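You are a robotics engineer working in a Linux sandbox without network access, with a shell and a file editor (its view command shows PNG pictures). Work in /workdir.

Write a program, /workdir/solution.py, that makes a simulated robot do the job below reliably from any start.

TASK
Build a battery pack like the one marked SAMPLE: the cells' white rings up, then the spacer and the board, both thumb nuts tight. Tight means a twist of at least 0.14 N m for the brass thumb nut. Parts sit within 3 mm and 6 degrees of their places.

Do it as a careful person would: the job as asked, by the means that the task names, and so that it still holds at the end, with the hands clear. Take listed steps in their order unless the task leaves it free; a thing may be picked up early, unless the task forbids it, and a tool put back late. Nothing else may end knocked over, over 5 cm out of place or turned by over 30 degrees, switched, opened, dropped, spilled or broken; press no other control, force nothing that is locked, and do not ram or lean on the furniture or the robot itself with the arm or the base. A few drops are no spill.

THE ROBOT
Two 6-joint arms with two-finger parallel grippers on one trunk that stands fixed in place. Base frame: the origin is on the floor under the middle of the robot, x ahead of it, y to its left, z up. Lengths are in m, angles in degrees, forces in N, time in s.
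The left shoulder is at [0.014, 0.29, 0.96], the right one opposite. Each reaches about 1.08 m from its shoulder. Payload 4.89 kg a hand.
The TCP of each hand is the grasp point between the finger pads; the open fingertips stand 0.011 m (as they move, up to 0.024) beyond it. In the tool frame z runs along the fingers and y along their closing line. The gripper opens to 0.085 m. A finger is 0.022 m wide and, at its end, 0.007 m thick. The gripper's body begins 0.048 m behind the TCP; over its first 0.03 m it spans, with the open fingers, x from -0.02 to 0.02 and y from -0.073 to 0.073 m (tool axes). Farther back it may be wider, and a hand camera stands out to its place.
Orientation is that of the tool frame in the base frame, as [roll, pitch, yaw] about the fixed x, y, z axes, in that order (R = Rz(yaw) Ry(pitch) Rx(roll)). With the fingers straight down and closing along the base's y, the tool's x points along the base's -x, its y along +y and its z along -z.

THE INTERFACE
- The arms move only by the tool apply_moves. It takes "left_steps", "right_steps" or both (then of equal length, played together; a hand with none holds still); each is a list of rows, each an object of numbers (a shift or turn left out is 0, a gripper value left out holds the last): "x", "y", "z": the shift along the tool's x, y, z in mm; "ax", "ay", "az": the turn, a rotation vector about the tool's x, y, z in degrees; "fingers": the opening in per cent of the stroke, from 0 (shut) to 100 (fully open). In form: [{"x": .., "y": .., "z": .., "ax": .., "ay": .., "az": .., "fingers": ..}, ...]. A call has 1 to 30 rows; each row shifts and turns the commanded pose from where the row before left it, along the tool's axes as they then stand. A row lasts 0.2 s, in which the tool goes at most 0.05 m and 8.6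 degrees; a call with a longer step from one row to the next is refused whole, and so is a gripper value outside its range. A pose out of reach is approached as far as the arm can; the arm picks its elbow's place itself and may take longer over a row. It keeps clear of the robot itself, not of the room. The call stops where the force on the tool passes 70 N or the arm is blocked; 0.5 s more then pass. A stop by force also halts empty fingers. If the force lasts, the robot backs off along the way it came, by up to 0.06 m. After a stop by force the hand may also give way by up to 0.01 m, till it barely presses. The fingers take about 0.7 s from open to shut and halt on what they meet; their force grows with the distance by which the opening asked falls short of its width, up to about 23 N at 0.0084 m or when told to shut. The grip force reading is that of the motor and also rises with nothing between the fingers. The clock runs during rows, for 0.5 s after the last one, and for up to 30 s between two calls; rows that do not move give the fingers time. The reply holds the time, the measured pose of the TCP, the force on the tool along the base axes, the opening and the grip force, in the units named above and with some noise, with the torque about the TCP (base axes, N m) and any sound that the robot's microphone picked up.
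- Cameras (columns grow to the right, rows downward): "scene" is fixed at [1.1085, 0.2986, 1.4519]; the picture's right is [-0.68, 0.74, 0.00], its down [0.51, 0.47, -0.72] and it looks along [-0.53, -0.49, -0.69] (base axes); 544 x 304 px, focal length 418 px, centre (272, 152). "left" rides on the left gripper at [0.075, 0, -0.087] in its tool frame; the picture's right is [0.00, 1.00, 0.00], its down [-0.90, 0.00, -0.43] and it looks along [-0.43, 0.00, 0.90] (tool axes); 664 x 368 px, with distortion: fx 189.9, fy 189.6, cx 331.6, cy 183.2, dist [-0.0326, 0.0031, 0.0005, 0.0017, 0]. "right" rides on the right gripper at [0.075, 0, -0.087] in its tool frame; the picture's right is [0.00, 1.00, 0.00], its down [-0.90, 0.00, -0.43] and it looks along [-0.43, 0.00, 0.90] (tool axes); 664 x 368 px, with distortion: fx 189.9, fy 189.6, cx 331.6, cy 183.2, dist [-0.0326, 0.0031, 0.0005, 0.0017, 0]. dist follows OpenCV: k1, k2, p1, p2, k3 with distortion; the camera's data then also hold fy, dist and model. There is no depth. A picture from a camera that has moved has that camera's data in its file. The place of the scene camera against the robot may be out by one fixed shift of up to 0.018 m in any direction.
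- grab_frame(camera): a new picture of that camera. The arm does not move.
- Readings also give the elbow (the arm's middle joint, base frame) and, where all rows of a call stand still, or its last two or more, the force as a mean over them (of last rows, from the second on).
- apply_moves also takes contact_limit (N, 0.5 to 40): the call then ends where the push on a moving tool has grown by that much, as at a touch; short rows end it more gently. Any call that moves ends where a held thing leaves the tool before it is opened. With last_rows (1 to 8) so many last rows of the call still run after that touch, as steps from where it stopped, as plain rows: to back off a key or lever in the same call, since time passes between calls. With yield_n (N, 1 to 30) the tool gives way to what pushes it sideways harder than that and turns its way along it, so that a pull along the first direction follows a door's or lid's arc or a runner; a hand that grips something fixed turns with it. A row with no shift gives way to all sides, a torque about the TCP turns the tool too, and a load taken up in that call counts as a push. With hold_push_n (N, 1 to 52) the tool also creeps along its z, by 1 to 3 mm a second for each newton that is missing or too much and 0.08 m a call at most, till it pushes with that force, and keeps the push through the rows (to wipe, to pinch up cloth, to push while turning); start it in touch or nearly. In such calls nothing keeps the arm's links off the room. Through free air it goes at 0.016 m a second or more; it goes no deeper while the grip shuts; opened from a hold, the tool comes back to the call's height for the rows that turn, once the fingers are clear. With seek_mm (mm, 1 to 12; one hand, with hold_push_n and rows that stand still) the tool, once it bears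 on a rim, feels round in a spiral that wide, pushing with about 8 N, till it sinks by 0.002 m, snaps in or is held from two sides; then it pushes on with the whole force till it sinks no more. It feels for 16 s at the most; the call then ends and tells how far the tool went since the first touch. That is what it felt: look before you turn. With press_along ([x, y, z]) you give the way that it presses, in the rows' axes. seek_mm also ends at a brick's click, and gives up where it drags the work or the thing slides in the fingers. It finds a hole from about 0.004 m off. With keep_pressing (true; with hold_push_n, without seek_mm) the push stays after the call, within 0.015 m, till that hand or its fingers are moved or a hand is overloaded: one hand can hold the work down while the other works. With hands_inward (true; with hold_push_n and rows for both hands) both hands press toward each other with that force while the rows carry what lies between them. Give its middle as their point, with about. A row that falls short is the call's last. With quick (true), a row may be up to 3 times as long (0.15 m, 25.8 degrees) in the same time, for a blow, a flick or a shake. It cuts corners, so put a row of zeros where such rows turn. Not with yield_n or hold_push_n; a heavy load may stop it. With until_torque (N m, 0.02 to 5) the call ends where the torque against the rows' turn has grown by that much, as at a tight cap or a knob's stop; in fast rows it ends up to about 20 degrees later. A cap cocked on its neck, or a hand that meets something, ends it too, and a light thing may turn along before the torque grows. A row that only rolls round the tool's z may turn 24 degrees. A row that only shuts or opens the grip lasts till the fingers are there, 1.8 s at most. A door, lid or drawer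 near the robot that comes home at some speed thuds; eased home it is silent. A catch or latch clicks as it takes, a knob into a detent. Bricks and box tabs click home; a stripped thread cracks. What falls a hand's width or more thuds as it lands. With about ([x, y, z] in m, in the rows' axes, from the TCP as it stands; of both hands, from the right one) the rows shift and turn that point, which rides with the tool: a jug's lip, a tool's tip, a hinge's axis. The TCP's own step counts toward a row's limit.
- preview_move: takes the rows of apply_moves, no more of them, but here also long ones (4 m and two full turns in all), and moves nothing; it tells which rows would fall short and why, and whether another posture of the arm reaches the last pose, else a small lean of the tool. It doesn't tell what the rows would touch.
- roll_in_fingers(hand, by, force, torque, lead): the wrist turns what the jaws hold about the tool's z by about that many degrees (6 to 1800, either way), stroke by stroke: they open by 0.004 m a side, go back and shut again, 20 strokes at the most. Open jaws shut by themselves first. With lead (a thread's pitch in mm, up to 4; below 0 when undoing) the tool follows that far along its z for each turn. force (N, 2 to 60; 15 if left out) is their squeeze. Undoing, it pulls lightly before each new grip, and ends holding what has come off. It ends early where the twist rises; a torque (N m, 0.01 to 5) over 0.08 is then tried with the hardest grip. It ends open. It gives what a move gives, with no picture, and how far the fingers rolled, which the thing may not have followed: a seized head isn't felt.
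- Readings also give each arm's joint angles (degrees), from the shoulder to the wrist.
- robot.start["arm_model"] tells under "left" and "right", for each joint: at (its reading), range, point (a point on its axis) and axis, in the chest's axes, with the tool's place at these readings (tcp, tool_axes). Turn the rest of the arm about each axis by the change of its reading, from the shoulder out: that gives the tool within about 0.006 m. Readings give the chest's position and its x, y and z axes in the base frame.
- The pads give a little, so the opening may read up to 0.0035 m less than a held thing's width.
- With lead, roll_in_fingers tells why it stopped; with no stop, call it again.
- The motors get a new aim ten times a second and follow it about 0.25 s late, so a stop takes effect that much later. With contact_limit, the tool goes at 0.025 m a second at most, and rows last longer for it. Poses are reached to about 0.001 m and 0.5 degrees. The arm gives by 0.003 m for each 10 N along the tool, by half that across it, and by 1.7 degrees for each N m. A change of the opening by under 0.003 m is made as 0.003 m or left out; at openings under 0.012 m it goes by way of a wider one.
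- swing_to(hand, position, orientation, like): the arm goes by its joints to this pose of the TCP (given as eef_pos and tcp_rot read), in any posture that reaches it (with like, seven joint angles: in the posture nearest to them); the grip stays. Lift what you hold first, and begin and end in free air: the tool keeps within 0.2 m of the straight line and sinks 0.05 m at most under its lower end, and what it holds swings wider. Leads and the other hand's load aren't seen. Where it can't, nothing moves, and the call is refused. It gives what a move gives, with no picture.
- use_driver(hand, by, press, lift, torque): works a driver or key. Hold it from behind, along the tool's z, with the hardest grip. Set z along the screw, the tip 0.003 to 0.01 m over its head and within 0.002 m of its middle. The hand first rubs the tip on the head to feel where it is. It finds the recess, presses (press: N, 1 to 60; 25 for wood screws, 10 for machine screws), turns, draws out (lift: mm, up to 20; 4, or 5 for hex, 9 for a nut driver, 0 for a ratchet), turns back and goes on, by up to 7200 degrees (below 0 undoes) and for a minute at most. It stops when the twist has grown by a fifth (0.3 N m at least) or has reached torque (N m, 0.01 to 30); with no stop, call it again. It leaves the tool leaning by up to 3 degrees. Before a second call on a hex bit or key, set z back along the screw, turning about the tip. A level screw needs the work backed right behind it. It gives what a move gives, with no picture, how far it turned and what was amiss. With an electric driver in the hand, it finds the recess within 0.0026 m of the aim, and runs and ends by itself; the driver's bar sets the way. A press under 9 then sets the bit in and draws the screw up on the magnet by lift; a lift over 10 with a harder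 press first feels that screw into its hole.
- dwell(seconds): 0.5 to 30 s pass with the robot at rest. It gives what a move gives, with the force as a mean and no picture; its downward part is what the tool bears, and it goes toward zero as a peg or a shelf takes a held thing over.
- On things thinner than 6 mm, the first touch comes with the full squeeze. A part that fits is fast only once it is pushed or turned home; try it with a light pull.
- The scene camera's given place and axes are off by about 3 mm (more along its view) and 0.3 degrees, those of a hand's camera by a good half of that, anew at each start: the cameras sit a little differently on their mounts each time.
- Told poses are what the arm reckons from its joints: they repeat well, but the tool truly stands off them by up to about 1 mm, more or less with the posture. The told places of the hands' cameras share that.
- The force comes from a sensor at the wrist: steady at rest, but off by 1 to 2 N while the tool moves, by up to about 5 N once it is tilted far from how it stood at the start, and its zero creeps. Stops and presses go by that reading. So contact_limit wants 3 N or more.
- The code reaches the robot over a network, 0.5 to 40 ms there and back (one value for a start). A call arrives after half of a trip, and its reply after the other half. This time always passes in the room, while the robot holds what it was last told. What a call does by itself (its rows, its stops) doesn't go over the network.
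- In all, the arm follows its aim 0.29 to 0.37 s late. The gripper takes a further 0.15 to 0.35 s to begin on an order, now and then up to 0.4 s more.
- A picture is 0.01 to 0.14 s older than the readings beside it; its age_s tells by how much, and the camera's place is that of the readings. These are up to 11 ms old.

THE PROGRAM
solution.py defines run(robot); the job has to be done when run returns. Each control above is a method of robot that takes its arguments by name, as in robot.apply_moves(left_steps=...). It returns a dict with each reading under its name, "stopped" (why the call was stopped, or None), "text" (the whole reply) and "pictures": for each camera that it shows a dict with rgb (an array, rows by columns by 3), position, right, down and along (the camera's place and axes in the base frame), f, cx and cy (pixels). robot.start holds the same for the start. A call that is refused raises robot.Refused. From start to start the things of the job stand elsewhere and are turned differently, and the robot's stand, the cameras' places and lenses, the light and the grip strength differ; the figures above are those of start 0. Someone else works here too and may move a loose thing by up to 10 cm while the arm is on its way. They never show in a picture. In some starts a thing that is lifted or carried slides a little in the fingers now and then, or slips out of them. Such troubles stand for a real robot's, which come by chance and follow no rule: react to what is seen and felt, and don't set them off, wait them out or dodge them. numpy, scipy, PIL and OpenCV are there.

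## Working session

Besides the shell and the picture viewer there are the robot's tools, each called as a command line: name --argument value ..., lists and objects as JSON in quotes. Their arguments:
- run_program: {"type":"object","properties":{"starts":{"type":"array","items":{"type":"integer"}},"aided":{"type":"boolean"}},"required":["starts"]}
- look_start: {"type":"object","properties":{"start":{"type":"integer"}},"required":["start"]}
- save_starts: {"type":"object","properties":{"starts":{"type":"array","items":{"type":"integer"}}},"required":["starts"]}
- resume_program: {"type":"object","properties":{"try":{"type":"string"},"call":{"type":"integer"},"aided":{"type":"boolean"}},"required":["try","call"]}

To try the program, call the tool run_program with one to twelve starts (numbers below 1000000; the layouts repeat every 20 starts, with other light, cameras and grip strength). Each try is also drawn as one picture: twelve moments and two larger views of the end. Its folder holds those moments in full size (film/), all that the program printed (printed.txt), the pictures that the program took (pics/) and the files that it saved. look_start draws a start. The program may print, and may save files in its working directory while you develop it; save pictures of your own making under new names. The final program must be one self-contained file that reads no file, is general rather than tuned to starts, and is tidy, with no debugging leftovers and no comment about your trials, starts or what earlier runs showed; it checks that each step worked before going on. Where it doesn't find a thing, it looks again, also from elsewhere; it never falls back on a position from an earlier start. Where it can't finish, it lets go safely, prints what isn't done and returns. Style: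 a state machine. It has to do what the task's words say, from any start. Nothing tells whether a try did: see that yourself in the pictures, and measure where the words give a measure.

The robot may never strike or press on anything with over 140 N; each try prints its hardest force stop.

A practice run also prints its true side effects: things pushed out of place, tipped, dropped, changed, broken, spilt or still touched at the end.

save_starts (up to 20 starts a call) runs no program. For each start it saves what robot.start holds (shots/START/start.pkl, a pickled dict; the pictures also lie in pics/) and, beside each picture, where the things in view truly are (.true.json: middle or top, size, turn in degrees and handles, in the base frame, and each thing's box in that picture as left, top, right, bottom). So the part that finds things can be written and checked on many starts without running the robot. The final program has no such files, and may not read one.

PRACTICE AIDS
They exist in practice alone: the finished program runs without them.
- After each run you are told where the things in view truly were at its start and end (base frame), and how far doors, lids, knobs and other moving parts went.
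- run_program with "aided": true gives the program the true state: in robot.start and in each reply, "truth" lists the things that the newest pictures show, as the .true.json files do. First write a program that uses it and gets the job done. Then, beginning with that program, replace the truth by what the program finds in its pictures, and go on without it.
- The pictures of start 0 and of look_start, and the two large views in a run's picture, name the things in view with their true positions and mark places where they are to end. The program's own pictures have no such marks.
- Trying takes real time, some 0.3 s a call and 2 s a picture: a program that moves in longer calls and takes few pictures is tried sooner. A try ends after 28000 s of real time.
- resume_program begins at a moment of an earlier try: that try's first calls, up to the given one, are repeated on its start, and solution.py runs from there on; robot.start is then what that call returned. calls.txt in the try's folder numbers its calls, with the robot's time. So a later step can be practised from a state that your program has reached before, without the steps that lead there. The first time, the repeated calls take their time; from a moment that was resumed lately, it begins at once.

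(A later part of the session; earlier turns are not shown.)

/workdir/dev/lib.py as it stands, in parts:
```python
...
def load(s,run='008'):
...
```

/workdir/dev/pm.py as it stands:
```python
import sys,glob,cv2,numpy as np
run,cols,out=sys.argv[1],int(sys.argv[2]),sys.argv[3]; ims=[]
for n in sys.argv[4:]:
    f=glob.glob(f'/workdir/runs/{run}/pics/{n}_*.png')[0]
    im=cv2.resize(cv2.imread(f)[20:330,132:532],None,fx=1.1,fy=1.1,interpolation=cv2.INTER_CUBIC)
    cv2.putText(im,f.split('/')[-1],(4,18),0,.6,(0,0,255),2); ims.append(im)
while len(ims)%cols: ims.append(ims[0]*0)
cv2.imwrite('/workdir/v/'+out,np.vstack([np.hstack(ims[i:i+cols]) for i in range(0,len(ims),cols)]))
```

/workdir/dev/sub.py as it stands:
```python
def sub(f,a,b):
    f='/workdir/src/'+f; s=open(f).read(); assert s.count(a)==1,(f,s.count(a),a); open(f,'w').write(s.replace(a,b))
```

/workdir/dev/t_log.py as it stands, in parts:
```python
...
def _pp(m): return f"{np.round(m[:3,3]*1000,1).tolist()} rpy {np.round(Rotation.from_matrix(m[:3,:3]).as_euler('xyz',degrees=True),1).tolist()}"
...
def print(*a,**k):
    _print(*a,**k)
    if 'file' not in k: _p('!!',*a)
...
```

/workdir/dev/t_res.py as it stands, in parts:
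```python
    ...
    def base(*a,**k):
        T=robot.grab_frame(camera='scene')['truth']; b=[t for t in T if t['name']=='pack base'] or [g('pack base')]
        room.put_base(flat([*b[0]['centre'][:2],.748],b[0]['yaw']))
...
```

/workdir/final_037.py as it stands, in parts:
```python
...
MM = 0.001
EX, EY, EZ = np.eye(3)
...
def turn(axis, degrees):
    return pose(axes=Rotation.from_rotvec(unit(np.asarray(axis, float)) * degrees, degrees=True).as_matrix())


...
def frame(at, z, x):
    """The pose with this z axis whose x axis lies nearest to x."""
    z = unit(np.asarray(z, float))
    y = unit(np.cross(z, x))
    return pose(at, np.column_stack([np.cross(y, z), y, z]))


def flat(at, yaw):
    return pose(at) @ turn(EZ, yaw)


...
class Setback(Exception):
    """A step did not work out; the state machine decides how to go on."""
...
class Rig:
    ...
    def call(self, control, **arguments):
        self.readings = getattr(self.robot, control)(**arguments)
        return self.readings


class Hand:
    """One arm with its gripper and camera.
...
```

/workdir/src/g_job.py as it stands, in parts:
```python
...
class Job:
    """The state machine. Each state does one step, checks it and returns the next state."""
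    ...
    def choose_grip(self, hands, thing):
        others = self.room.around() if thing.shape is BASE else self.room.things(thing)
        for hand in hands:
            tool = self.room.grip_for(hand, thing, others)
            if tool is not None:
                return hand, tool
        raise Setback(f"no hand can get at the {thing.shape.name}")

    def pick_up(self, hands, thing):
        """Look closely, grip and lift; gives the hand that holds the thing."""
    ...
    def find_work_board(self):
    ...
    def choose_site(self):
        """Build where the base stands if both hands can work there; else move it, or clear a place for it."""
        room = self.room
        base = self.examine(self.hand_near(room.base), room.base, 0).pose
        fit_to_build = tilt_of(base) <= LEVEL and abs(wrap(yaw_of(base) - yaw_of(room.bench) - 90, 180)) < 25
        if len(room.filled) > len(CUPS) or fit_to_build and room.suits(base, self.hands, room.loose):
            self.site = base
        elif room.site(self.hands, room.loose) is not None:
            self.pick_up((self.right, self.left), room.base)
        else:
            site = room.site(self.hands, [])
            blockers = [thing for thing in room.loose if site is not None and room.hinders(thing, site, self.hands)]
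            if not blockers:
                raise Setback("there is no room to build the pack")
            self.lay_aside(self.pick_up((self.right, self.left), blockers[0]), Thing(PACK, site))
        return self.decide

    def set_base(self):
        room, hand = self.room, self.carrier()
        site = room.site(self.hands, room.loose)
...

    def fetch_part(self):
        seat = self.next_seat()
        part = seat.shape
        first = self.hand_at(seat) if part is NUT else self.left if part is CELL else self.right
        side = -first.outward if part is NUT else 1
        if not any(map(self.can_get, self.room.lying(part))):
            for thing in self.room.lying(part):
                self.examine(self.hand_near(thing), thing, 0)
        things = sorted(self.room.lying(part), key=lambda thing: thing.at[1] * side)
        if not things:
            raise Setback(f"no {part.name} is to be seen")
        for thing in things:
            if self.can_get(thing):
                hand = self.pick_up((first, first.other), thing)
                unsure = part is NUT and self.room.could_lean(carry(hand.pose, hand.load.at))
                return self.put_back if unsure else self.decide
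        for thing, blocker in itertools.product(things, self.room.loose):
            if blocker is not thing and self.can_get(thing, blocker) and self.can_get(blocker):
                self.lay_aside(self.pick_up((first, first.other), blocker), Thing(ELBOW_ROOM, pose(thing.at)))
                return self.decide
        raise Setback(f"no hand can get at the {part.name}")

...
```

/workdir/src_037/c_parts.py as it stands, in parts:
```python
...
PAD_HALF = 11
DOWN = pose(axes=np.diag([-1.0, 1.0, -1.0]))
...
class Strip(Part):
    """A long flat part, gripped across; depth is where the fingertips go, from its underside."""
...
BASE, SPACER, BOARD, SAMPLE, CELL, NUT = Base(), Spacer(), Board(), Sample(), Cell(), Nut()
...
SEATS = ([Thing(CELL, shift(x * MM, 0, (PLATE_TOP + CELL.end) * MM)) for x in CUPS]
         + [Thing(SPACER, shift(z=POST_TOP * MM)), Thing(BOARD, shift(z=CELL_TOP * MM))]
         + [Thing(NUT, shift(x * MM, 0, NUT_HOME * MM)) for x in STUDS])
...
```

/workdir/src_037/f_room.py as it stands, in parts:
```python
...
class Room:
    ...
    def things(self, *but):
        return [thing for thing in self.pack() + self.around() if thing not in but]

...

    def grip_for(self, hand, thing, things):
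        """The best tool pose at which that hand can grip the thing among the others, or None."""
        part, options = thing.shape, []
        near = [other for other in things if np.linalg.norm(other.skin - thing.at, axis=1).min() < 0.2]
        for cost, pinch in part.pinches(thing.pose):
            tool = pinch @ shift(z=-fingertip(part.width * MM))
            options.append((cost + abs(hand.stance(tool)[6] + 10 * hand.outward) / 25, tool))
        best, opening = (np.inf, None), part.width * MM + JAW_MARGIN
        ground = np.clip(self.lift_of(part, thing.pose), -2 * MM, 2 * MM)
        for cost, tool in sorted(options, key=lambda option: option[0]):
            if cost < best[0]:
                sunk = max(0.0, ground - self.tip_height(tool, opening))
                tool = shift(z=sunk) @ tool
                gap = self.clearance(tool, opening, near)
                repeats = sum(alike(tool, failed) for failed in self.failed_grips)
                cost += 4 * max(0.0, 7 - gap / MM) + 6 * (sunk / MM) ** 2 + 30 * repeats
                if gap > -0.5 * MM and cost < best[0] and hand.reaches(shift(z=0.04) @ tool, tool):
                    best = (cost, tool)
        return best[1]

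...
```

```bash
cd /workdir && cat src/c_parts.py
```

```text
# ---------------------------------------------------------------- the parts (mm)

# Mixes of red, green and blue that are higher on a surface than around it.
TINTS = {
    "dark": (-0.33, -0.33, -0.33),
    "bright": (0.33, 0.33, 0.33),
    "blue": (-1.0, 0.0, 0.75),
    "green": (-0.8, 0.9, -0.35),
    "tinned": (0.9, 0.0, 0.1),
    "gold": (1.0, 0.0, -0.2),
    "brass": (0.6, 0.25, -0.85),
    "orange": (0.9, -0.2, -0.7),
    "slate": (-1.5, 0.0, 1.5),
}
TINT_NAMES = list(TINTS)

# Long parts lie along their x axis; z is up when they sit in the pack.
CUPS = (36, 12, -12, -36)
STUDS = (-62, 62)
PLATE_TOP, CUP_TOP, POST_TOP, CELL_TOP, STUD_TOP = 6, 18, 48, 71, 84
NUT_HOME = 79
PAD_HALF = 11

DOWN = pose(axes=np.diag([-1.0, 1.0, -1.0]))


class Part(Shape):
    """A kind of part.

    paint, half, level: its colour, its half size, and the height of that patch over the work board.
    origin: the height of its origin under that patch. rest: how high its rests carry it.
    width: what the jaws close on.
    mouth, home: how far over its seat it first meets the pack, and where a push (N) leaves it."""

    name = paint = half = level = origin = width = mouth = None
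    rest, home, push, round = 0, 0, 10, False
    slack = (10, 10, 8, 12, 8, 8)
    yaws = range(0, 180, 10)

    def guesses(self, patch):
        """The poses that a patch of its paint may stand for."""
        return [patch @ shift(z=-self.origin * MM)]

    def refine(self, where, views, cover):
        return fit(self, views, where, self.slack, cover=cover)

    def study(self, where, views, cover):
        """The fit to several close views."""
        return self.refine(where, views, cover)

    def pinches(self, where):
        """Ways to grip it, as (cost, pose of the tool with its origin between the fingertips)."""
        raise NotImplementedError

    def well_held(self, held):
        """Whether it can be worked with when it has this pose in the tool frame."""
        return abs(held[1, 2]) < 0.14 and angle(held[:3, 2], -EZ) < 30 and abs(held[0, 3]) < 36 * MM

    def lies(self):
        """Ways to lay it down, as turns from its own axes, the best first."""
        return [np.eye(4)]


class Base(Part):
    name, paint, half, level, origin, width = "base", "base", (74, 30), 4, 5, 24

    def __init__(self):
        cups = [Prism(x, 0, 12.2, PLATE_TOP, CUP_TOP, "dark", bores=[Prism(x, 0, 9.8, PLATE_TOP, 20)]) for x in CUPS]
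        posts = [Prism(x, 0, 5.6, PLATE_TOP, POST_TOP, "dark") for x in STUDS]
        studs = [Prism(x, 0, 2.5, POST_TOP, STUD_TOP) for x in STUDS]
        feet = [Prism(0, 0, (66, 22), 0, 2.2)]
        super().__init__([Prism(0, 0, (74, 30), 2.2, PLATE_TOP, "dark", corner=5)] + cups + posts + studs + feet,
                         [Prism(x, 0, 4.6, 7, 7, "bright") for x in CUPS])

    def pinches(self, where):
        for yaw, pitch, roll in itertools.product((0, 180), (0, -10, 10, -20, 20), (0, -6, 6)):
            height = PLATE_TOP + 2 + PAD_HALF * np.sin(np.radians(abs(pitch))) + 0.3 * abs(roll)
            yield (abs(pitch) + 3 * abs(roll),
                   where @ flat((0, 0, height * MM), yaw) @ DOWN @ turn(EY, pitch) @ turn(EX, roll))


class Strip(Part):
    """A long flat part, gripped across; depth is where the fingertips go, from its underside."""

    half, width, depth = (72, 15), 30, None

    def pinches(self, where):
        along = where[:3, 0]
        level = frame(where[:3, 3], EZ - along * along[2], along)
        for yaw, x, pitch in itertools.product((0, 180), (0, -12, 12, -24, 24), (0, -15, 15)):
            height = self.depth - self.half[1] * abs(where[2, 1]) + PAD_HALF * np.sin(np.radians(abs(pitch))) / 2
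            yield abs(x) / 2 + 2 * abs(pitch), level @ flat((x * MM, 0, height * MM), yaw) @ DOWN @ turn(EY, pitch)


class Spacer(Strip):
    name, paint, level, origin, depth = "spacer", "spacer", 12, 7, 1
    mouth = STUD_TOP - POST_TOP

    def __init__(self):
        holes = [Prism(x, 0, 10, -1, 9, "blue") for x in CUPS]
        bosses = [Prism(x, 0, 7.2, 8, 23, "blue") for x in STUDS]
        super().__init__([Prism(0, 0, self.half, 0, 8, "blue", corner=1, bores=holes)] + bosses,
                         [Prism(x, 0, 2.9, 23, 23, "dark") for x in STUDS])


class Board(Strip):
    name, paint, level, origin, depth = "board", "board", 12, 2, -2.5
    rest, mouth, push = 10, STUD_TOP - CELL_TOP, 6

    def __init__(self):
        rings = [Prism(x, 0, 7.1, 2, 2, "gold") for x in STUDS]
        pads = [Prism(x, 0, (4.6, 6.6), 2, 2, "tinned", corner=0.5) for x in (CUPS[0], CUPS[-1])]
        super().__init__([Prism(0, 0, self.half, 0.7, 2, "green"), Prism(0, 0, (7, 16), 2, 8)], rings + pads)


class Sample(Part):
    """The finished pack, known by its board."""

    name, paint, half, level, origin = "sample", "board", (66, 15), CELL_TOP + 2, CELL_TOP + 2
    slack = (10, 10, 8, 0.5, 0.5, 8)

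    def __init__(self):
        top = self.level
        pads = [Prism(x, 0, (4.6, 6.6), top, top, "tinned", corner=0.5) for x in (CUPS[0], CUPS[-1])]
        super().__init__([Prism(0, 0, Strip.half, top - 1.3, top, "green"), Prism(0, 0, (7, 16), top, top + 6)]
                         + [Prism(x, 0, 11.5, top, top + 12) for x in STUDS], pads)


class Cell(Part):
    """Its origin is in its middle, the white ring at +z."""

    name, paint, half, level, origin, width = "cell", "cell", (28, 9), 13, 0, 18.4
    rest, mouth, round = 3, CUP_TOP - PLATE_TOP, True
    slack = (6, 6, 6, 8, 8, 0.1)
    radius, end, ring = 9.2, 32.5, 8.5

    def __init__(self):
        sleeve = self.end - self.ring
        super().__init__([Prism(0, 0, self.radius, -self.end, sleeve, "orange"),
                          Prism(0, 0, self.radius, sleeve, self.end)],
                         [Prism(0, 0, self.radius, 0, sleeve, "orange")], pitch=1.5)

    def guesses(self, patch):
        return [patch @ turn(EY, 90) @ shift(z=self.ring / 2 * MM)]

    def ring_light(self, where, view):
        """How light the picture is where the ring should be."""
        towards = carry(inv(where), view.eye[:3, 3]) * (1, 1, 0)
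        spots = unit(towards) * self.radius + np.outer(self.end - self.ring * np.array([0.35, 0.5, 0.65]), EZ)
        return view.colours(view.project(carry(where, spots * MM)))[:, 0].mean()

    def refine(self, where, views, cover):
        turned = where @ shift(z=-self.ring * MM) @ turn(EX, 180)
        fits = [fit(self, views, guess, self.slack, cover=cover) for guess in (where, turned)]
        abeam = min(views, key=lambda view: abs(unit(view.eye[:3, 3] - where[:3, 3]) @ where[:3, 2]))
        return max(fits, key=lambda found: self.ring_light(found.pose, abeam))

    def pinches(self, where):
        axis = where[:3, 2]
        level = frame(where[:3, 3], EZ - axis * axis[2], axis)
        for yaw, x, pitch in itertools.product((0, 180), (-15, -9, -21), (0, -15, 15)):
            height = -5 + PAD_HALF * np.sin(np.radians(abs(pitch))) / 2
            yield abs(x + 15) + abs(pitch), level @ flat((x * MM, 0, height * MM), yaw) @ DOWN @ turn(EY, pitch)

    def crosswise(self, held):
        return abs(held[2, 2]) < 0.75

    def well_held(self, held):
        """Crosswise, it has to leave its ring's half free for the other hand."""
        pads = carry(inv(held), EZ * (fingertip(self.width * MM) - 5 * MM))
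        return pads[2] < -2 * MM if self.crosswise(held) else super().well_held(held)

    def lies(self):
        return [turn(EY, side * slope) for slope in (90, 60, 45) for side in (1, -1)]


class Nut(Part):
    """Its origin is in its middle, the hub at -z."""

    name, paint, half, level, origin, width = "nut", "nut", (9, 9), 6, 3, 21.2
    mouth, home, push, round = STUD_TOP + 6 - NUT_HOME, 5, 5, True
    slack = (5, 5, 6, 15, 15, 0.1)
    yaws = range(0, 90, 45)
    wheel = (-3, 6)

    def __init__(self):
        super().__init__([Prism(0, 0, self.width / 2, *self.wheel, "brass"),
                          Prism(0, 0, 6, -6, self.wheel[0], "brass")],
                         [Prism(0, 0, 2.6, z, z, "dark") for z in (6, -6)], pitch=1.0)

    def guesses(self, patch):
        upright = patch @ shift(z=-self.origin * MM)
        stances = ([(0, 0), (0, 180)] + [(yaw, 30) for yaw in range(0, 360, 90)]
                   + [(yaw, 90) for yaw in range(0, 360, 45)])
        return [upright @ turn(EZ, yaw) @ turn(EY, tilt) for yaw, tilt in stances]

    def other_way(self, where):
        """The pose with the wheel in the same place and the hub on its other side."""
        return where @ shift(z=sum(self.wheel) * MM) @ turn(EX, 180)

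    def hub_down(self, where, least_tilt=14):
        """The pose with the hub under the wheel. A small tilt shows too poorly to be believed."""
        where = where if where[2, 2] > 0 else self.other_way(where)
        return where if tilt_of(where) >= least_tilt else pose(where[:3, 3])

    def dazzles(self, where, view):
        """Whether glare has washed its colour out."""
        return np.median(view.colours(view.project(carry(where, self.skin)))[:, 2]) > 0.9

    def roughness(self, where, view):
        """How unevenly the top face is shaded: it is smooth unless the hub stands on it."""
        ring = Prism(0, 0, 1, 0, 0).outline(MM / 4)[0] / MM
        heights = np.full(len(ring), self.wheel[1])
        spots = np.vstack([np.c_[ring * radius, heights] for radius in np.linspace(4.5, 8, 4)])
        light = view.colours(view.project(carry(where, spots * MM)))[:, :2].mean(1)
        return (light - spots @ np.linalg.lstsq(spots, light, rcond=None)[0]).std() / light.mean()

    def refine(self, where, views, cover):
        found = super().refine(where, views, cover)
        if abs(found.pose[2, 2]) > 0.75:
            found.pose = self.hub_down(found.pose)
        return found

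    def study(self, where, views, cover):
        views = [view for view in views if not self.dazzles(where, view)] or views
        guesses = [where, self.other_way(where)] + self.guesses(pose(where[:3, 3] + self.origin * MM * EZ))
        found = max((fit(self, views, guess, self.slack, (9, 6, 4, 3, 2, 1.5), cover) for guess in guesses),
                    key=lambda each: each.share + 0.02 * abs(each.pose[2, 2]))
        if abs(found.pose[2, 2]) > 0.75:
            as_seen, found.pose = self.hub_down(found.pose, 0), self.hub_down(found.pose)
            roughness = [self.roughness(as_seen, view) for view in views if view.sees(as_seen[None, :3, 3], cover)[0]]
            if np.median(roughness or [0]) > 0.045:
                found.pose = self.other_way(found.pose)
        return found

    def pinches(self, where):
        tilt, middle = tilt_of(where), carry(where, EZ * np.mean(self.wheel) * MM)
        if tilt < 8:
            stances = [(abs(pitch), yaw, pitch) for yaw in range(0, 360, 15) for pitch in (0, -12, 12, -24, 24)]
        else:
            way = np.degrees(np.arctan2(where[1, 2], where[0, 2]))
            yaws = [way] if tilt < 170 else range(0, 360, 30)
            leans = [lean for lean in (tilt, 50, 40, 30, 15, 0) if lean <= min(tilt, 50)]
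            stances = [(min(tilt, 50) - lean, yaw + 90 - 90 * side, side * lean)
                       for yaw in yaws for lean in leans for side in (1, -1)]
        lowest = Thing(self, where).skin[:, 2].min()
        for cost, yaw, pitch in stances:
            # Leaning pads slide up along their width till their lower corner is off the ground.
            pinch = flat(middle, yaw) @ DOWN @ turn(EY, pitch) @ shift(z=(3.5 if tilt < 8 else 5.5) * MM)
            slope = pinch[2, 0]
            short = max(0.0, lowest + 1.2 * MM - pinch[2, 3] + PAD_HALF * MM * abs(slope))
            aside = np.clip(short / slope, -7 * MM, 7 * MM) if pitch else 0.0
            yield cost, shift(z=short - aside * slope) @ pinch @ shift(aside)
            if not pitch:
                yield from ((cost + 20, pinch @ shift(x * MM)) for x in (-5, 5))

    def well_held(self, held):
        return super().well_held(held) and held[2, 3] < fingertip(self.width * MM) + 1.5 * MM

    def lies(self):
        """Up to 60 degrees it falls onto its hub; one that lies upside down is first stood on its rim."""
        return [turn(EY, side * slope) for slope in (0, 15, 30, 45, 60, 90, 100, 108) for side in (1, -1)]


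BASE, SPACER, BOARD, SAMPLE, CELL, NUT = Base(), Spacer(), Board(), Sample(), Cell(), Nut()
NUT_TRAVEL = Shape([Prism(0, 0, 13, -6, 8 + NUT.home)])
PACK = Shape([Prism(0, 0, (75, 31), 0, 8), Prism(0, 0, (74, 16), 8, 87)])

# The places of the parts on the base, in the order of the work.
SEATS = ([Thing(CELL, shift(x * MM, 0, (PLATE_TOP + CELL.end) * MM)) for x in CUPS]
         + [Thing(SPACER, shift(z=POST_TOP * MM)), Thing(BOARD, shift(z=CELL_TOP * MM))]
         + [Thing(NUT, shift(x * MM, 0, NUT_HOME * MM)) for x in STUDS])
NUT_SEATS = SEATS[-len(STUDS):]

# The work board: x points away from the robot, z = 0 is its top.
BENCH_HALF, BENCH_THICK = (120, 300), 8
BENCH = Shape([Prism(0, 0, BENCH_HALF, -BENCH_THICK, 0, "slate", corner=12)], pitch=6.0)
BENCH_RESTS = Shape([Prism(x, y, (11, 4), 0, 10) for x in (-66, 0) for y in (-229, -151)]
                    + [Prism(-35, y, (20, 11), 0, 4) for y in (110, 160, 210, 260)])


def fingertip(opening):
    """How far the fingertips stand beyond the TCP."""
    return np.interp(opening, (0.018, 0.03, 0.045, 0.06, 0.075, 0.085), (24.3, 23.6, 22.0, 19.3, 15.0, 11.0)) * MM


def hand_front(opening):
    """What the hand hides from its camera, in the tool frame."""
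    half, tip = opening / MM / 2, fingertip(opening) / MM
    inner = min(half, 11)
    return Shape([Prism(0, side * (half + 5.5), (11.5, 6), tip - 40, tip + 0.5) for side in (1, -1)]
                 + [Prism(0, side * (inner + 75) / 2, (20, (75 - inner) / 2), -80, tip - 35) for side in (1, -1)]
                 + [Prism(0, 0, (22, 45), -80, -46)])


@lru_cache(maxsize=32)
def hand_body(opening):
    """The fingers, their links, the gripper's body and the camera, in the tool frame."""
    half, tip = opening / MM / 2, fingertip(opening) / MM
    links = ((PAD_HALF, 7.5, 14, 0), (PAD_HALF, 13, 38, 14), (20, 30, 55, 38))
    fingers = [Prism(0, side * (half + thick / 2), (wide, thick / 2), tip - back, tip - front)
               for side in (1, -1) for wide, thick, back, front in links]
    return Shape(fingers + [Prism(0, 0, (20, 73), -80, -30), Prism(0, 0, 42, -260, -80),
                            Prism(-42, 0, (13, 18), -115, -80), Prism(70, 0, (28, 15), -115, -82)])
```

```bash
cd /workdir && ls runs/037_start3003/pics | grep png | sed -n 40,90p | tr '\n' ' '; cat runs/037_start3003/printed.txt
```

```text
192_right.png 196_right.png 210_right.png 215_left.png 218_left.png 232_left.png 235_left.png 238_right.png 248_right.png 253_right.png 261_right.png 266_left.png 269_left.png 283_left.png 286_left.png 289_right.png 299_right.png 303_right.png 317_right.png 320_right.png 323_right.png 337_right.png 346_left.png 350_right.png 353_right.png 356_right.png 370_right.png 379_left.png 383_right.png 386_right.png 389_right.png 396_left.png 400_right.png 403_right.png 406_right.png 413_left.png 417_right.png 420_right.png 423_right.png 430_left.png 434_right.png 437_right.png 440_right.png 443_right.png 447_right.png 460_right.png 463_right.png 469_right.png 472_right.png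 489_left.png 493_right.png Setback in put_back: the spacer has left the right hand
Setback in put_back: the spacer has left the right hand
Setback in fetch_part: no hand can get at the spacer
Setback in fetch_part: no hand can get at the spacer
Setback in fetch_part: no hand can get at the spacer
Setback in fetch_part: the spacer has left the right hand
The pack is built; its nuts bear 0.33 and 0.23 N m.
```

```bash
cd /workdir && python3 dev/pm.py 037_start3003 4 a.png 317 320 323 337 350 353 356 370 383 386 389 403 440 447 460 463 && python3 dev/pm.py 037_start3003 3 b.png 463 469 472 493 $(ls runs/037_start3003/pics | grep png | sed -n 91,95p | cut -d_ -f1)
```

```text
(no output)
```

View /workdir/v/a.png

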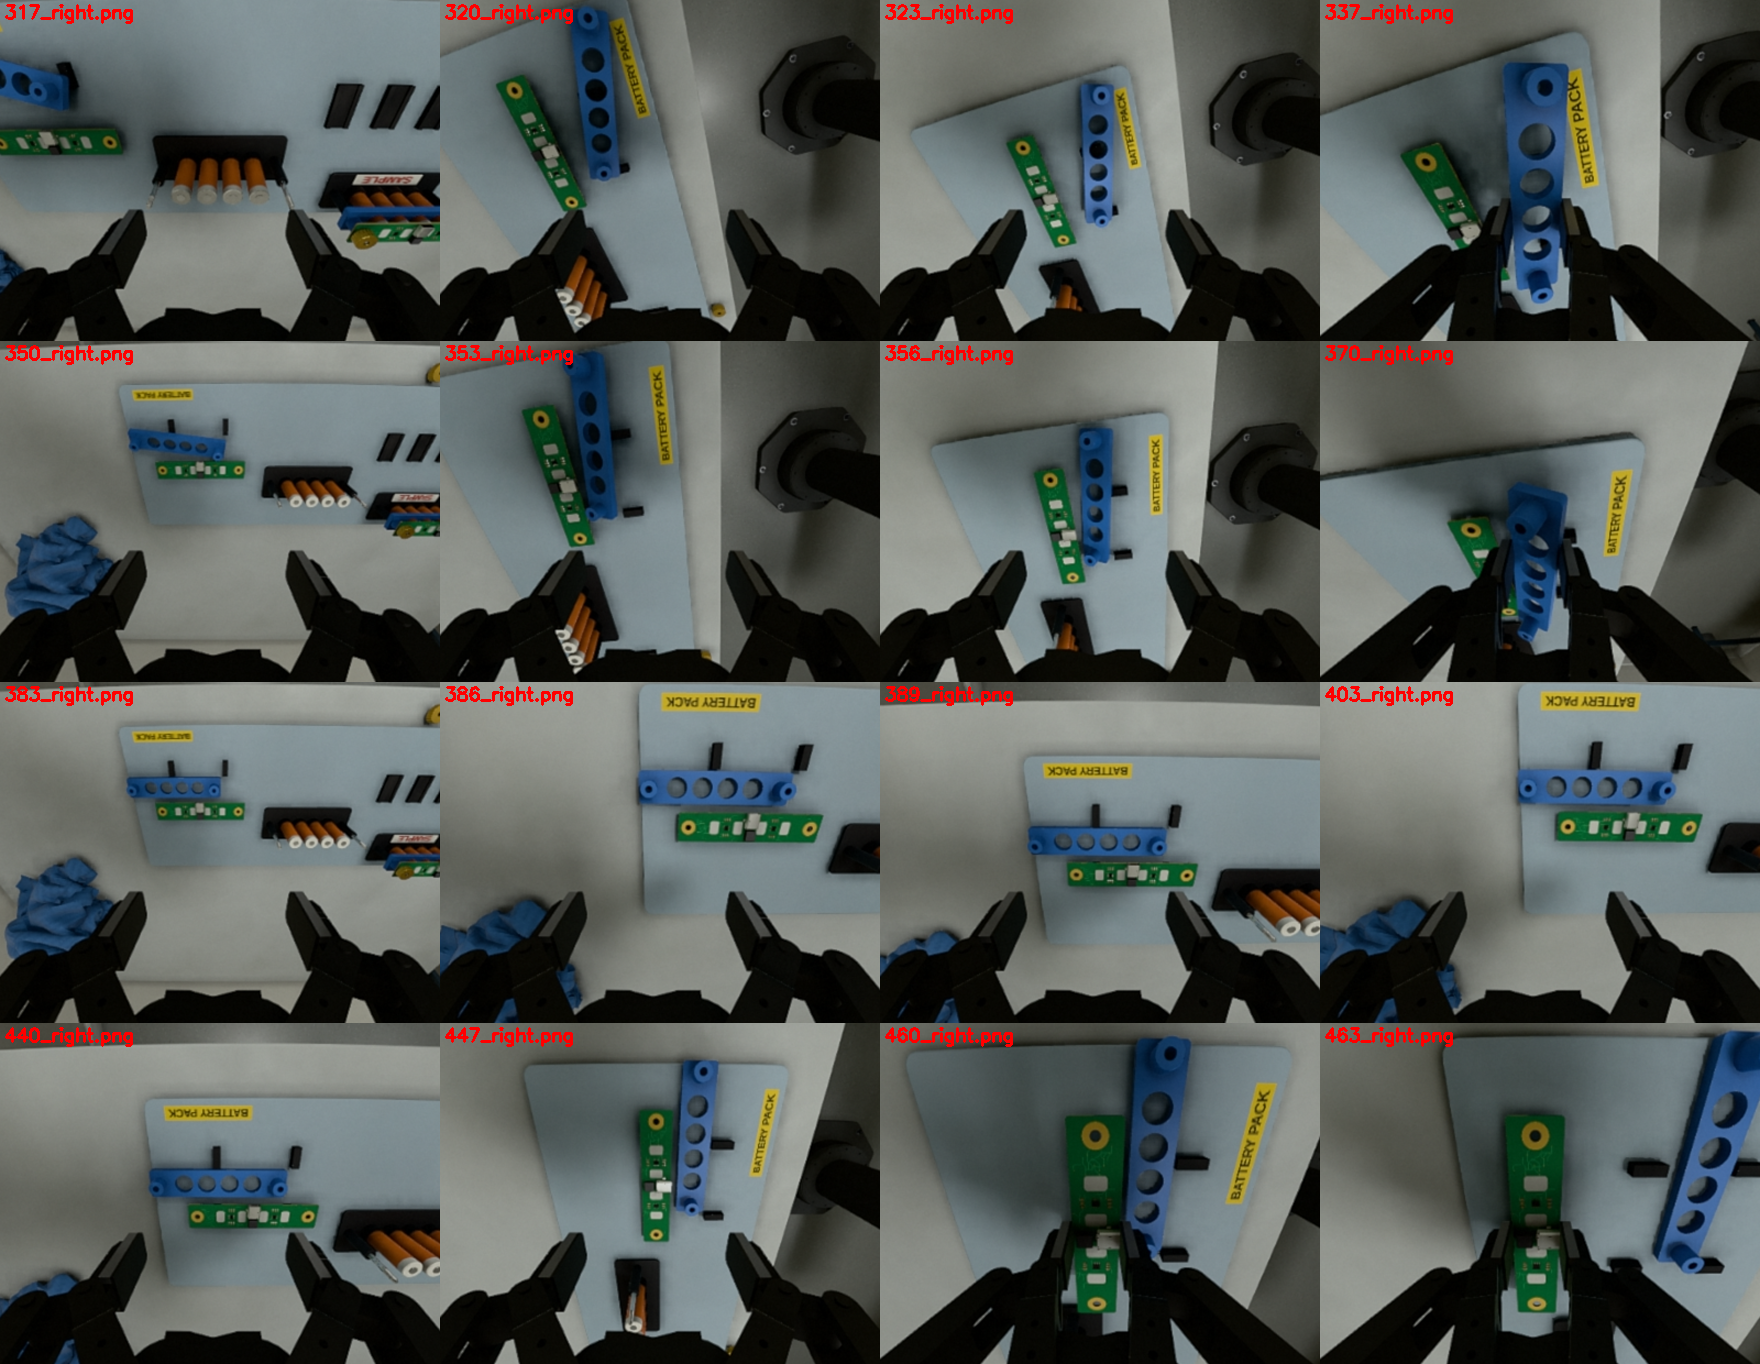

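View /workdir/v/b.png

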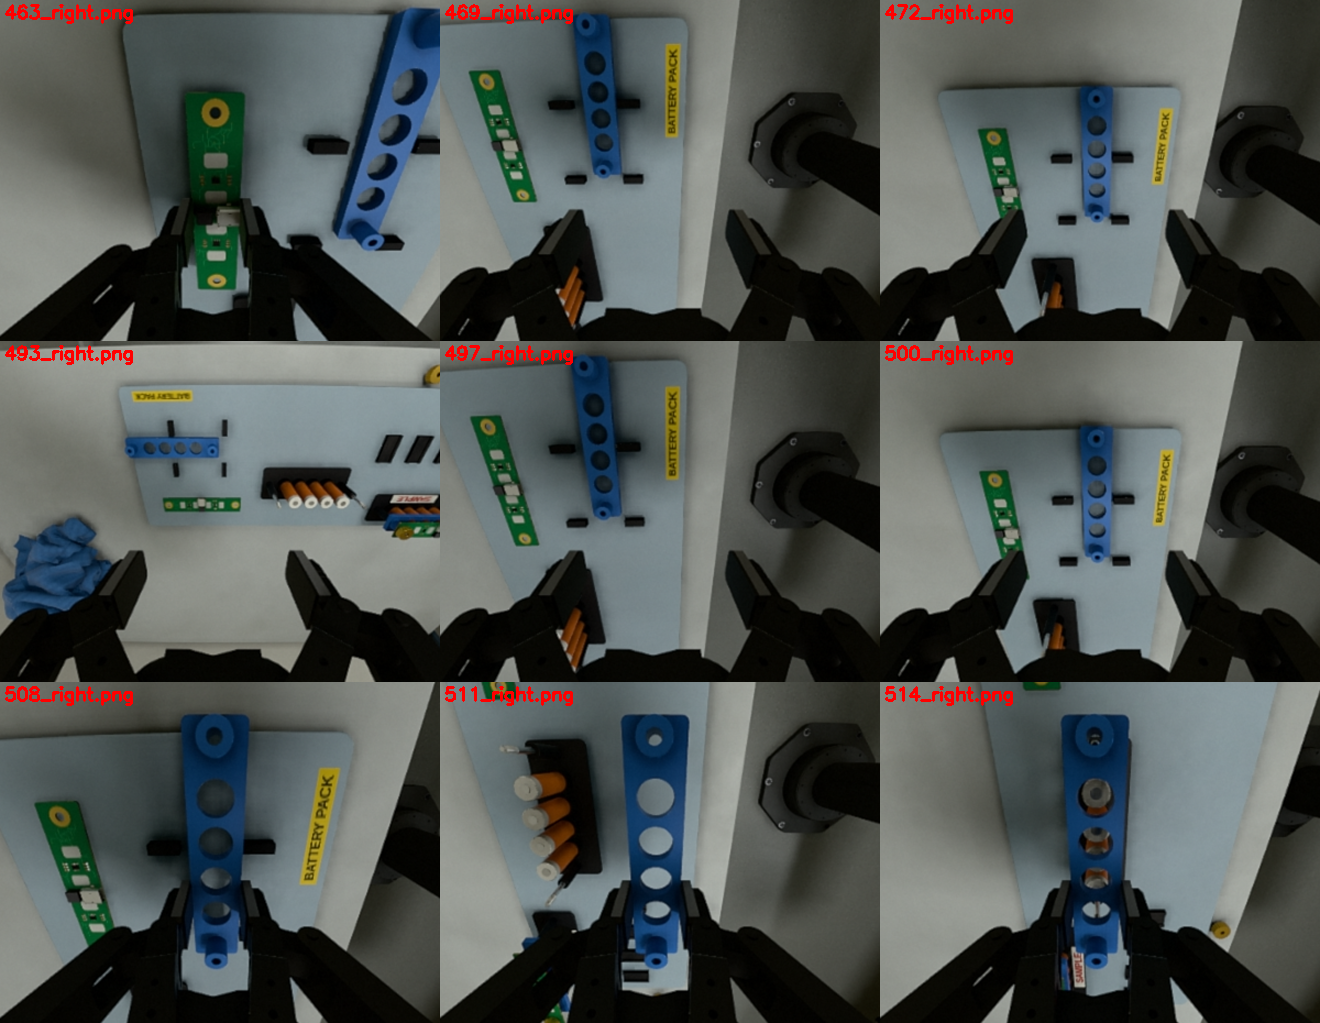

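```bash
cd /workdir && cat dev/t_res.py; echo ------; cat dev/x_b.py; echo ------; cat dev/t_log.py; ls shots | tr '\n' ' '
```

```text
# ======== dev: set the job up in the middle of a try (resumed, aided)
import pickle as _pk, glob as _gl, json as _js
def _job(robot):
    T=[]
    for c in ('scene','right','left'): T+=robot.grab_frame(camera=c)['truth']
    g=lambda n:[t for t in T if t['name']==n][0]
    s=g('sample battery pack')
    def things(n): return [t for f in _gl.glob(f'/workdir/shots/{n}/pics/*.true.json') for t in _js.load(open(f))['things']]
    n=min(_STARTS,key=lambda n:min([np.linalg.norm(np.subtract(t['centre'],s['centre'])) for t in things(n) if t['name']==s['name']]+[9]))
    class Fake: Refused=robot.Refused; start=_pk.load(open(f'/workdir/shots/{n}/start.pkl','rb'))
    j=Job(Fake); j.rig.robot=robot; j.rig.call('dwell',seconds=.5)
    t=[t for t in things(n) if t['name']=='pack work board'][0]
    j.room=room=Room(flat([*t['centre'][:2],.748],t['yaw']+90)); room.sample=Thing(PACK,flat([*s['centre'][:2],.748],s['yaw']))
    def base(*a,**k):
        T=robot.grab_frame(camera='scene')['truth']; b=[t for t in T if t['name']=='pack base'] or [g('pack base')]
        room.put_base(flat([*b[0]['centre'][:2],.748],b[0]['yaw']))
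    base(); room.filled=list(SEATS); j.site=room.base.pose
    j.gauge=lambda h,*s:(base(),[0.0]*len(s))[1]; j.confirm_base=base
    return j
_STARTS=[2018,2010]
def _ny(h):
    r=h.rig.robot.grab_frame(camera='scene')['truth']; m=[t for t in r if 'nut' in t['name'] and np.linalg.norm(np.array(t['centre'])[:2]-h.pose[:2,3])<.02]
    if not m:
        r=h.rig.robot.grab_frame(camera=h.side)['truth']; m=[t for t in r if 'nut' in t['name']]
    return min(m,key=lambda t:np.linalg.norm(np.array(t['centre'])[:2]-h.pose[:2,3]))['yaw']
_run0=run
def run(robot):
    if robot.start['time_s']<100: return _run0(robot)
    _experiment(_job(robot))
------
def _experiment(j):
    robot=j.rig.robot; g0=j.gauge
    def gauge(h,*seats):
        g0(h,*seats); T=[t for c in ('scene',h.side) for t in robot.grab_frame(camera=c)['truth'] if 'nut' in t['name']]
        return [min(T,key=lambda t:np.linalg.norm(np.array(t['centre'])-carry(j.room.base.pose,s.at)))['centre'][2]-.8265 if s.shape is NUT else 0 for s in seats]
    j.gauge=gauge
    w0=Hand.wring; r0=Hand.roll
    def wring(h,t):
        y=_ny(h); tw,e=w0(h,t); print(h.side[0],' '.join(f'{x*100:.0f}' for x in tw),'END' if e else '...','turned',wrap(y-_ny(h))); return tw,e
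    def roll(h,*a,**k):
        r=r0(h,*a,**k); print(h.side[0],'roll',r and r[-30:]); return r
    Hand.wring=wring; Hand.roll=roll
    s=j.decide
    while s: 
        s=s()
        if s==j.decide: print('   known',[round(j.twists.get(x,0),3) for x in NUT_SEATS],'t',j.rig.readings['time_s'])
    print('PROBE')
    def probe(h):
        z=h.reading('wrist_torque')[2]; y=_ny(h); h.grip(0); out=[]
        for i in range(8):
            h.play([{'az':2.5}]*2); out.append(f"{(h.reading('wrist_torque')[2]-z)*100:.0f}[{wrap(y-_ny(h)):.0f}]")
        h.grip(.0332); print(h.side,*out); return .3
    j.draw_up=probe; j.twists.clear(); j.tighten_nut(); j.tighten_nut()
------

# ======== dev logging
import pickle as _pk, time as _tm, os as _os, resource as _rs, signal as _sg
MOST_SETBACKS=int(9)
class _Dog(BaseException): pass
def _bark(*a): raise _Dog('watchdog')
try:
    _rs.setrlimit(_rs.RLIMIT_CPU,(1100,1100)); _sg.signal(_sg.SIGVTALRM,_bark); _sg.setitimer(_sg.ITIMER_VIRTUAL,700)
except Exception as _e: print('no watchdog',_e)
def _pp(m): return f"{np.round(m[:3,3]*1000,1).tolist()} rpy {np.round(Rotation.from_matrix(m[:3,:3]).as_euler('xyz',degrees=True),1).tolist()}"
def _dd(a,b): return np.round(untwist(inv(a)@b)*[1e3,1e3,1e3,57.3,57.3,57.3],1).tolist()
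_LOG=open('log.txt','w'); _V=[]; _J=[None]; _N=[0]
def _p(*a):
    print(*a,file=_LOG,flush=True)
    if _LOG.tell()>2e6 or _tm.process_time()>900: raise _Dog('watchdog')
def _wrap(cls,name,after=None,before=None):
    f=getattr(cls,name)
    def g(*a,**k):
        b=before(*a,**k) if before else None
        r=f(*a,**k)
        if after: after(r,b,*a,**k)
        return r
    g.__name__=name; setattr(cls,name,g)
for _n in 'find_work_board survey calibrate choose_site set_base put_back fetch_part pass_cell seat_part tighten_nut inspect recover give_up'.split():
    _wrap(Job,_n,before=lambda j,n=_n:(_J.__setitem__(0,j),_p(f"== {n} t={j.rig.readings['time_s']} cpu={_tm.process_time():.0f} mem={_rs.getrusage(0).ru_maxrss>>10} call={_N[0]+max(len(_V)-3,0)}")))
_v0=View.__init__
def _vi(self,camera,picture,tool=np.eye(4),opening=None):
    _v0(self,camera,picture,tool,opening); self.n=len(_V); _V.append((dict(picture,rgb=cv2.imencode('.png',picture['rgb'])[1]),tool,opening,camera))
View.__init__=_vi
_wrap(Hand,'look',after=lambda r,b,h:_p(f"  look #{r.n} {h.side}",np.degrees(h.joints).round().astype(int).tolist(),*( (h.load.shape.name,'held',_pp(h.load.pose),'d',_dd(b,h.load.pose)) if h.load else ())),before=lambda h:h.load.pose if h.load else None)
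_wrap(Hand,'feel',after=lambda r,b,h,g,**k:_p(f"  feel {h.side} left {_dd(g,h.pose)} F {h.reading('ft_force').tolist()} {'STOP' if h.rig.readings['stopped'] else ''}"))
_wrap(Hand,'press',after=lambda r,b,h,*a,**k:_p(f"  press {a} {k} moved {_dd(b,h.pose)} F {h.reading('ft_force').tolist()} {h.rig.readings['stopped']}"),before=lambda h,*a,**k:h.pose)
_wrap(Hand,'take',after=lambda r,b,h,t:_p(f"  take {h.side} {t.shape.name} w={h.opening} held {_pp(h.load.pose)} tool {_pp(h.pose)}"))
_wrap(Job,'examine',after=lambda r,b,j,h,t,tool:_p(f"  examine {t.shape.name} {_pp(r.pose)} moved {np.round((r.at-t.at)*1e3,1).tolist()} best {sorted([(round(float(f[2]),2),round(tilt_of(f[4]))) for f in _F[-40:] if f[1]==_F[-1][1]])[::-1][:4]}"))
_wrap(Room,'search',after=lambda r,b,j,p,v,*a:_p(f"  search {p.name} views {[x.n for x in v]}",[(np.round(f.pose[:3,3]*1e3).astype(int).tolist(),round(float(f.share),2)) for f in r[:7]]))
_wrap(Job,'track_base',after=lambda r,b,j,v,*a,**k:_p(f"  base {r} {_pp(j.room.base.pose)} d {_dd(b,j.room.base.pose)} share {_F[-1][2]:.2f}/{_F[-1][3]}"),before=lambda j,v,*a,**k:j.room.base.pose)
_wrap(Job,'gauge',after=lambda r,b,j,h,*s:_p("  gauge",[x.shape.name for x in s],[round(float(x)*1e3,1) for x in r],'shares',[(round(float(f[2]),2),f[3]) for f in _F[-sum(1+(x.shape is NUT) for x in s):]]))
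_wrap(Room,'site',after=lambda r,b,room,*a:_p("  site",None if r is None else _pp(inv(room.bench)@r)))
def _call(r,b,rig,c,**k):
    _N[0]+=1
    if c=='roll_in_fingers': _p(f"  roll {r['stopped']} rolled {r.get('fingers rolled')} strokes {r.get('strokes')} pos {r[k['hand']+'_eef_pos']} F {r['left_ft_force']} {r['right_ft_force']}")
    for l in r['text'].split('\n'):
        if 'sound' in l.lower() or 'heard' in l.lower(): _p('  ~~',l[:150])
_wrap(Rig,'call',after=_call)
_F=[]; _fit=fit
def fit(shape,views,guess,*a,**k):
    r=_fit(shape,views,guess,*a,**k); _F.append((getattr(shape,'name','x'),[v.n for v in views],r.share,r.count,r.pose))
    if k.get('mount_slack'): _p('  cal',_pp(r.pose),round(r.share,2),_dd(views[0].camera.told_mount,views[0].camera.mount))
    if k.get('prior') is not None: _p(f'    inhand share {r.share:.2f}/{r.count}')
    return r
_run=run
_print=print
def print(*a,**k):
    _print(*a,**k)
    if 'file' not in k: _p('!!',*a)
def run(robot):
    try: _run(robot)
    except _Dog:
        import traceback; _print(traceback.format_exc()[-1500:])
    finally:
        _pk.dump(dict(views=[dict(pic=p,tool=t,opening=o,told=c.told_mount,mount=c.mount,balance=c.balance) for p,t,o,c in _V],fits=_F),open('views.pkl','wb'))
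0 1 10 1009 106 107 11 12 123452 13 14 15 16 17 18 19 2 20011 2010 2018 21 215 22 23 3 308 4 44 5 5010 6 65 7 8 9 999993 
```

save_starts --starts '[3003,3010,3002]'

```text
shots/3003: start.pkl, pics/000_scene.true.json, pics/000_right.true.json, pics/000_left.true.json
shots/3010: start.pkl, pics/000_scene.true.json, pics/000_right.true.json, pics/000_left.true.json
shots/3002: start.pkl, pics/000_scene.true.json, pics/000_right.true.json, pics/000_left.true.json
```

```bash
cd /workdir && python3 - <<'E'
exec(open('/workdir/dev/sub.py').read())
sub('c_parts.py','''        raise NotImplementedError

    def well_held(self, held):
        """Whether it can be worked''','''        raise NotImplementedError

    def end_pinches(self, where):
        """Ways to grip it that only serve to get it out of a tight spot."""
        return []

    def well_held(self, held):
        """Whether it can be worked''')
sub('c_parts.py','''    def pinches(self, where):
        along = where[:3, 0]
        level = frame(where[:3, 3], EZ - along * along[2], along)
        for yaw, x, pitch in itertools.product((0, 180), (0, -12, 12, -24, 24), (0, -15, 15)):
            height = self.depth - self.half[1] * abs(where[2, 1]) + PAD_HALF * np.sin(np.radians(abs(pitch))) / 2
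            yield abs(x) / 2 + 2 * abs(pitch), level @ flat((x * MM, 0, height * MM), yaw) @ DOWN @ turn(EY, pitch)
''','''    def pinches(self, where, offsets=(0, -12, 12, -24, 24)):
        along = where[:3, 0]
        level = frame(where[:3, 3], EZ - along * along[2], along)
        for yaw, x, pitch in itertools.product((0, 180), offsets, (0, -15, 15)):
            height = self.depth - self.half[1] * abs(where[2, 1]) + PAD_HALF * np.sin(np.radians(abs(pitch))) / 2
            yield abs(x) / 2 + 2 * abs(pitch), level @ flat((x * MM, 0, height * MM), yaw) @ DOWN @ turn(EY, pitch)

    def end_pinches(self, where):
        return self.pinches(where, (-40, 40, -52, 52, -63, 63))
''')
sub('f_room.py','''    def grip_for(self, hand, thing, things):''','''    def grip_for(self, hand, thing, things, by_end=False):''')
sub('f_room.py','''        for cost, pinch in part.pinches(thing.pose):''','''        for cost, pinch in part.end_pinches(thing.pose) if by_end else part.pinches(thing.pose):''')
sub('g_job.py','''        for hand in hands:
            tool = self.room.grip_for(hand, thing, others)
''','''        for by_end, hand in itertools.product((False, True), hands):
            tool = self.room.grip_for(hand, thing, others, by_end)
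''')
sub('g_job.py','''                return self.decide
        raise Setback(f"no hand can get at the {part.name}")
''','''                return self.decide
        self.pick_up((first, first.other), things[0])
        return self.put_back
''')
sub('g_job.py','''    def fetch_part(self):
        seat''','''    def fetch_part(self):
        """Pick up the next part; if it is hemmed in, clear away what is beside it, or draw it out by its end."""
        seat''')
E
cat > dev/x_c.py <<'E'

# ======== dev: resume with the cells in
def _run(robot):
    class Fake: Refused=robot.Refused; start=_pk.load(open('/workdir/shots/3003/start.pkl','rb'))
    j=Job(Fake); j.rig.robot=robot; j.rig.call('dwell',seconds=.5)
    j.find_work_board(); j.room.filled=SEATS[:4]
    s=j.survey
    while s!=j.decide: s=s()
    j.site=j.room.base.pose
    force={SPACER:True,BOARD:True}; p0=Strip.pinches; t0=Hand.take
    def pinches(self,where,*a): return [] if force[self] and not a else p0(self,where,*a)
    def take(h,t):
        t0(h,t); force[t.shape]=False; print('took',t.shape.name,_pp(h.load.pose))
    Strip.pinches=pinches; Hand.take=take
    n=0
    while len(j.room.filled)<6 and n<5:
        try: s=s()
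        except j.troubles as e: print('Setback',s.__name__,e); s=j.recover; n+=1
E
dev/build.sh '[a-g]' dev/t_log.py dev/x_c.py; diff <(cat src/[a-g]_*.py) final_037.py
```

```text
built 1942
322,325d321
<     def end_pinches(self, where):
<         """Ways to grip it that only serve to get it out of a tight spot."""
<         return []
< 
358c354
<     def pinches(self, where, offsets=(0, -12, 12, -24, 24)):
---
>     def pinches(self, where):
361c357
<         for yaw, x, pitch in itertools.product((0, 180), offsets, (0, -15, 15)):
---
>         for yaw, x, pitch in itertools.product((0, 180), (0, -12, 12, -24, 24), (0, -15, 15)):
365,367d360
<     def end_pinches(self, where):
<         return self.pinches(where, (-40, 40, -52, 52, -63, 63))
< 
1206c1199
<     def grip_for(self, hand, thing, things, by_end=False):
---
>     def grip_for(self, hand, thing, things):
1210c1203
<         for cost, pinch in part.end_pinches(thing.pose) if by_end else part.pinches(thing.pose):
---
>         for cost, pinch in part.pinches(thing.pose):
1464,1465c1457,1458
<         for by_end, hand in itertools.product((False, True), hands):
<             tool = self.room.grip_for(hand, thing, others, by_end)
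---
>         for hand in hands:
>             tool = self.room.grip_for(hand, thing, others)
1670d1662
<         """Pick up the next part; if it is hemmed in, clear away what is beside it, or draw it out by its end."""
1690,1691c1682
<         self.pick_up((first, first.other), things[0])
<         return self.put_back
---
>         raise Setback(f"no hand can get at the {part.name}")
```

resume_program --try "037_start3003" --call 342 --aided false

```text
start 3003: the program ran to its end; ended at 862 s after 199 calls; force stops 0; side effects: none; picture: runs/039_start3003/film.png
truly, at the start (base frame, m): pack base middle [0.879, -0.016, 0.788], turned 123.0 degrees; pack cell middle [0.718, 0.243, 0.761], turned 90.0 degrees; pack cell middle [0.718, 0.193, 0.761], turned 90.0 degrees; pack cell middle [0.718, 0.143, 0.761], turned 90.0 degrees; pack cell middle [0.718, 0.093, 0.761], turned 90.0 degrees; cell spacer middle [0.681, -0.238, 0.768], turned 75.0 degrees; protection board middle [0.753, -0.208, 0.762], turned -90.0 degrees; brass thumb nut middle [0.68, 0.317, 0.746], turned 34.0 degrees; brass thumb nut middle [0.617, 0.118, 0.746], turned 109.0 degrees; sample battery pack middle [0.828, 0.182, 0.79], turned -90.0 degrees; pack work board middle [0.753, -0.018, 0.749], turned -90.0 degrees
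truly, at the end (base frame, m): pack base middle [0.779, -0.028, 0.79], turned 90.0 degrees; pack cell middle [0.779, -0.064, 0.786], turned -80.0 degrees; pack cell middle [0.779, -0.04, 0.786], turned -100.0 degrees; pack cell middle [0.779, -0.017, 0.786], turned -97.0 degrees; pack cell middle [0.78, 0.007, 0.786], turned -84.0 degrees; cell spacer middle [0.779, -0.029, 0.807], turned 90.0 degrees; protection board middle [0.78, -0.029, 0.823], turned -90.0 degrees; brass thumb nut middle [0.68, 0.317, 0.746], turned 34.0 degrees; brass thumb nut middle [0.617, 0.118, 0.746], turned 109.0 degrees; pack work board middle [0.753, -0.018, 0.749], turned -90.0 degrees; sample battery pack middle [0.828, 0.182, 0.79], turned -90.0 degrees
took spacer [-51.9, 0.0, 25.5] rpy [180.0, -0.4, 180.0]
took spacer [-0.3, 0.0, 24.4] rpy [180.0, 0.3, 180.0]
took board [-40.2, 0.0, 19.5] rpy [180.0, 0.2, 180.0]
Setback put_back there is no room to put the board down
Setback put_back there is no room to put the board down
Setback survey the board has left the right hand
took board [-0.3, 0.0, 26.7] rpy [180.0, 0.2, 180.0]
```

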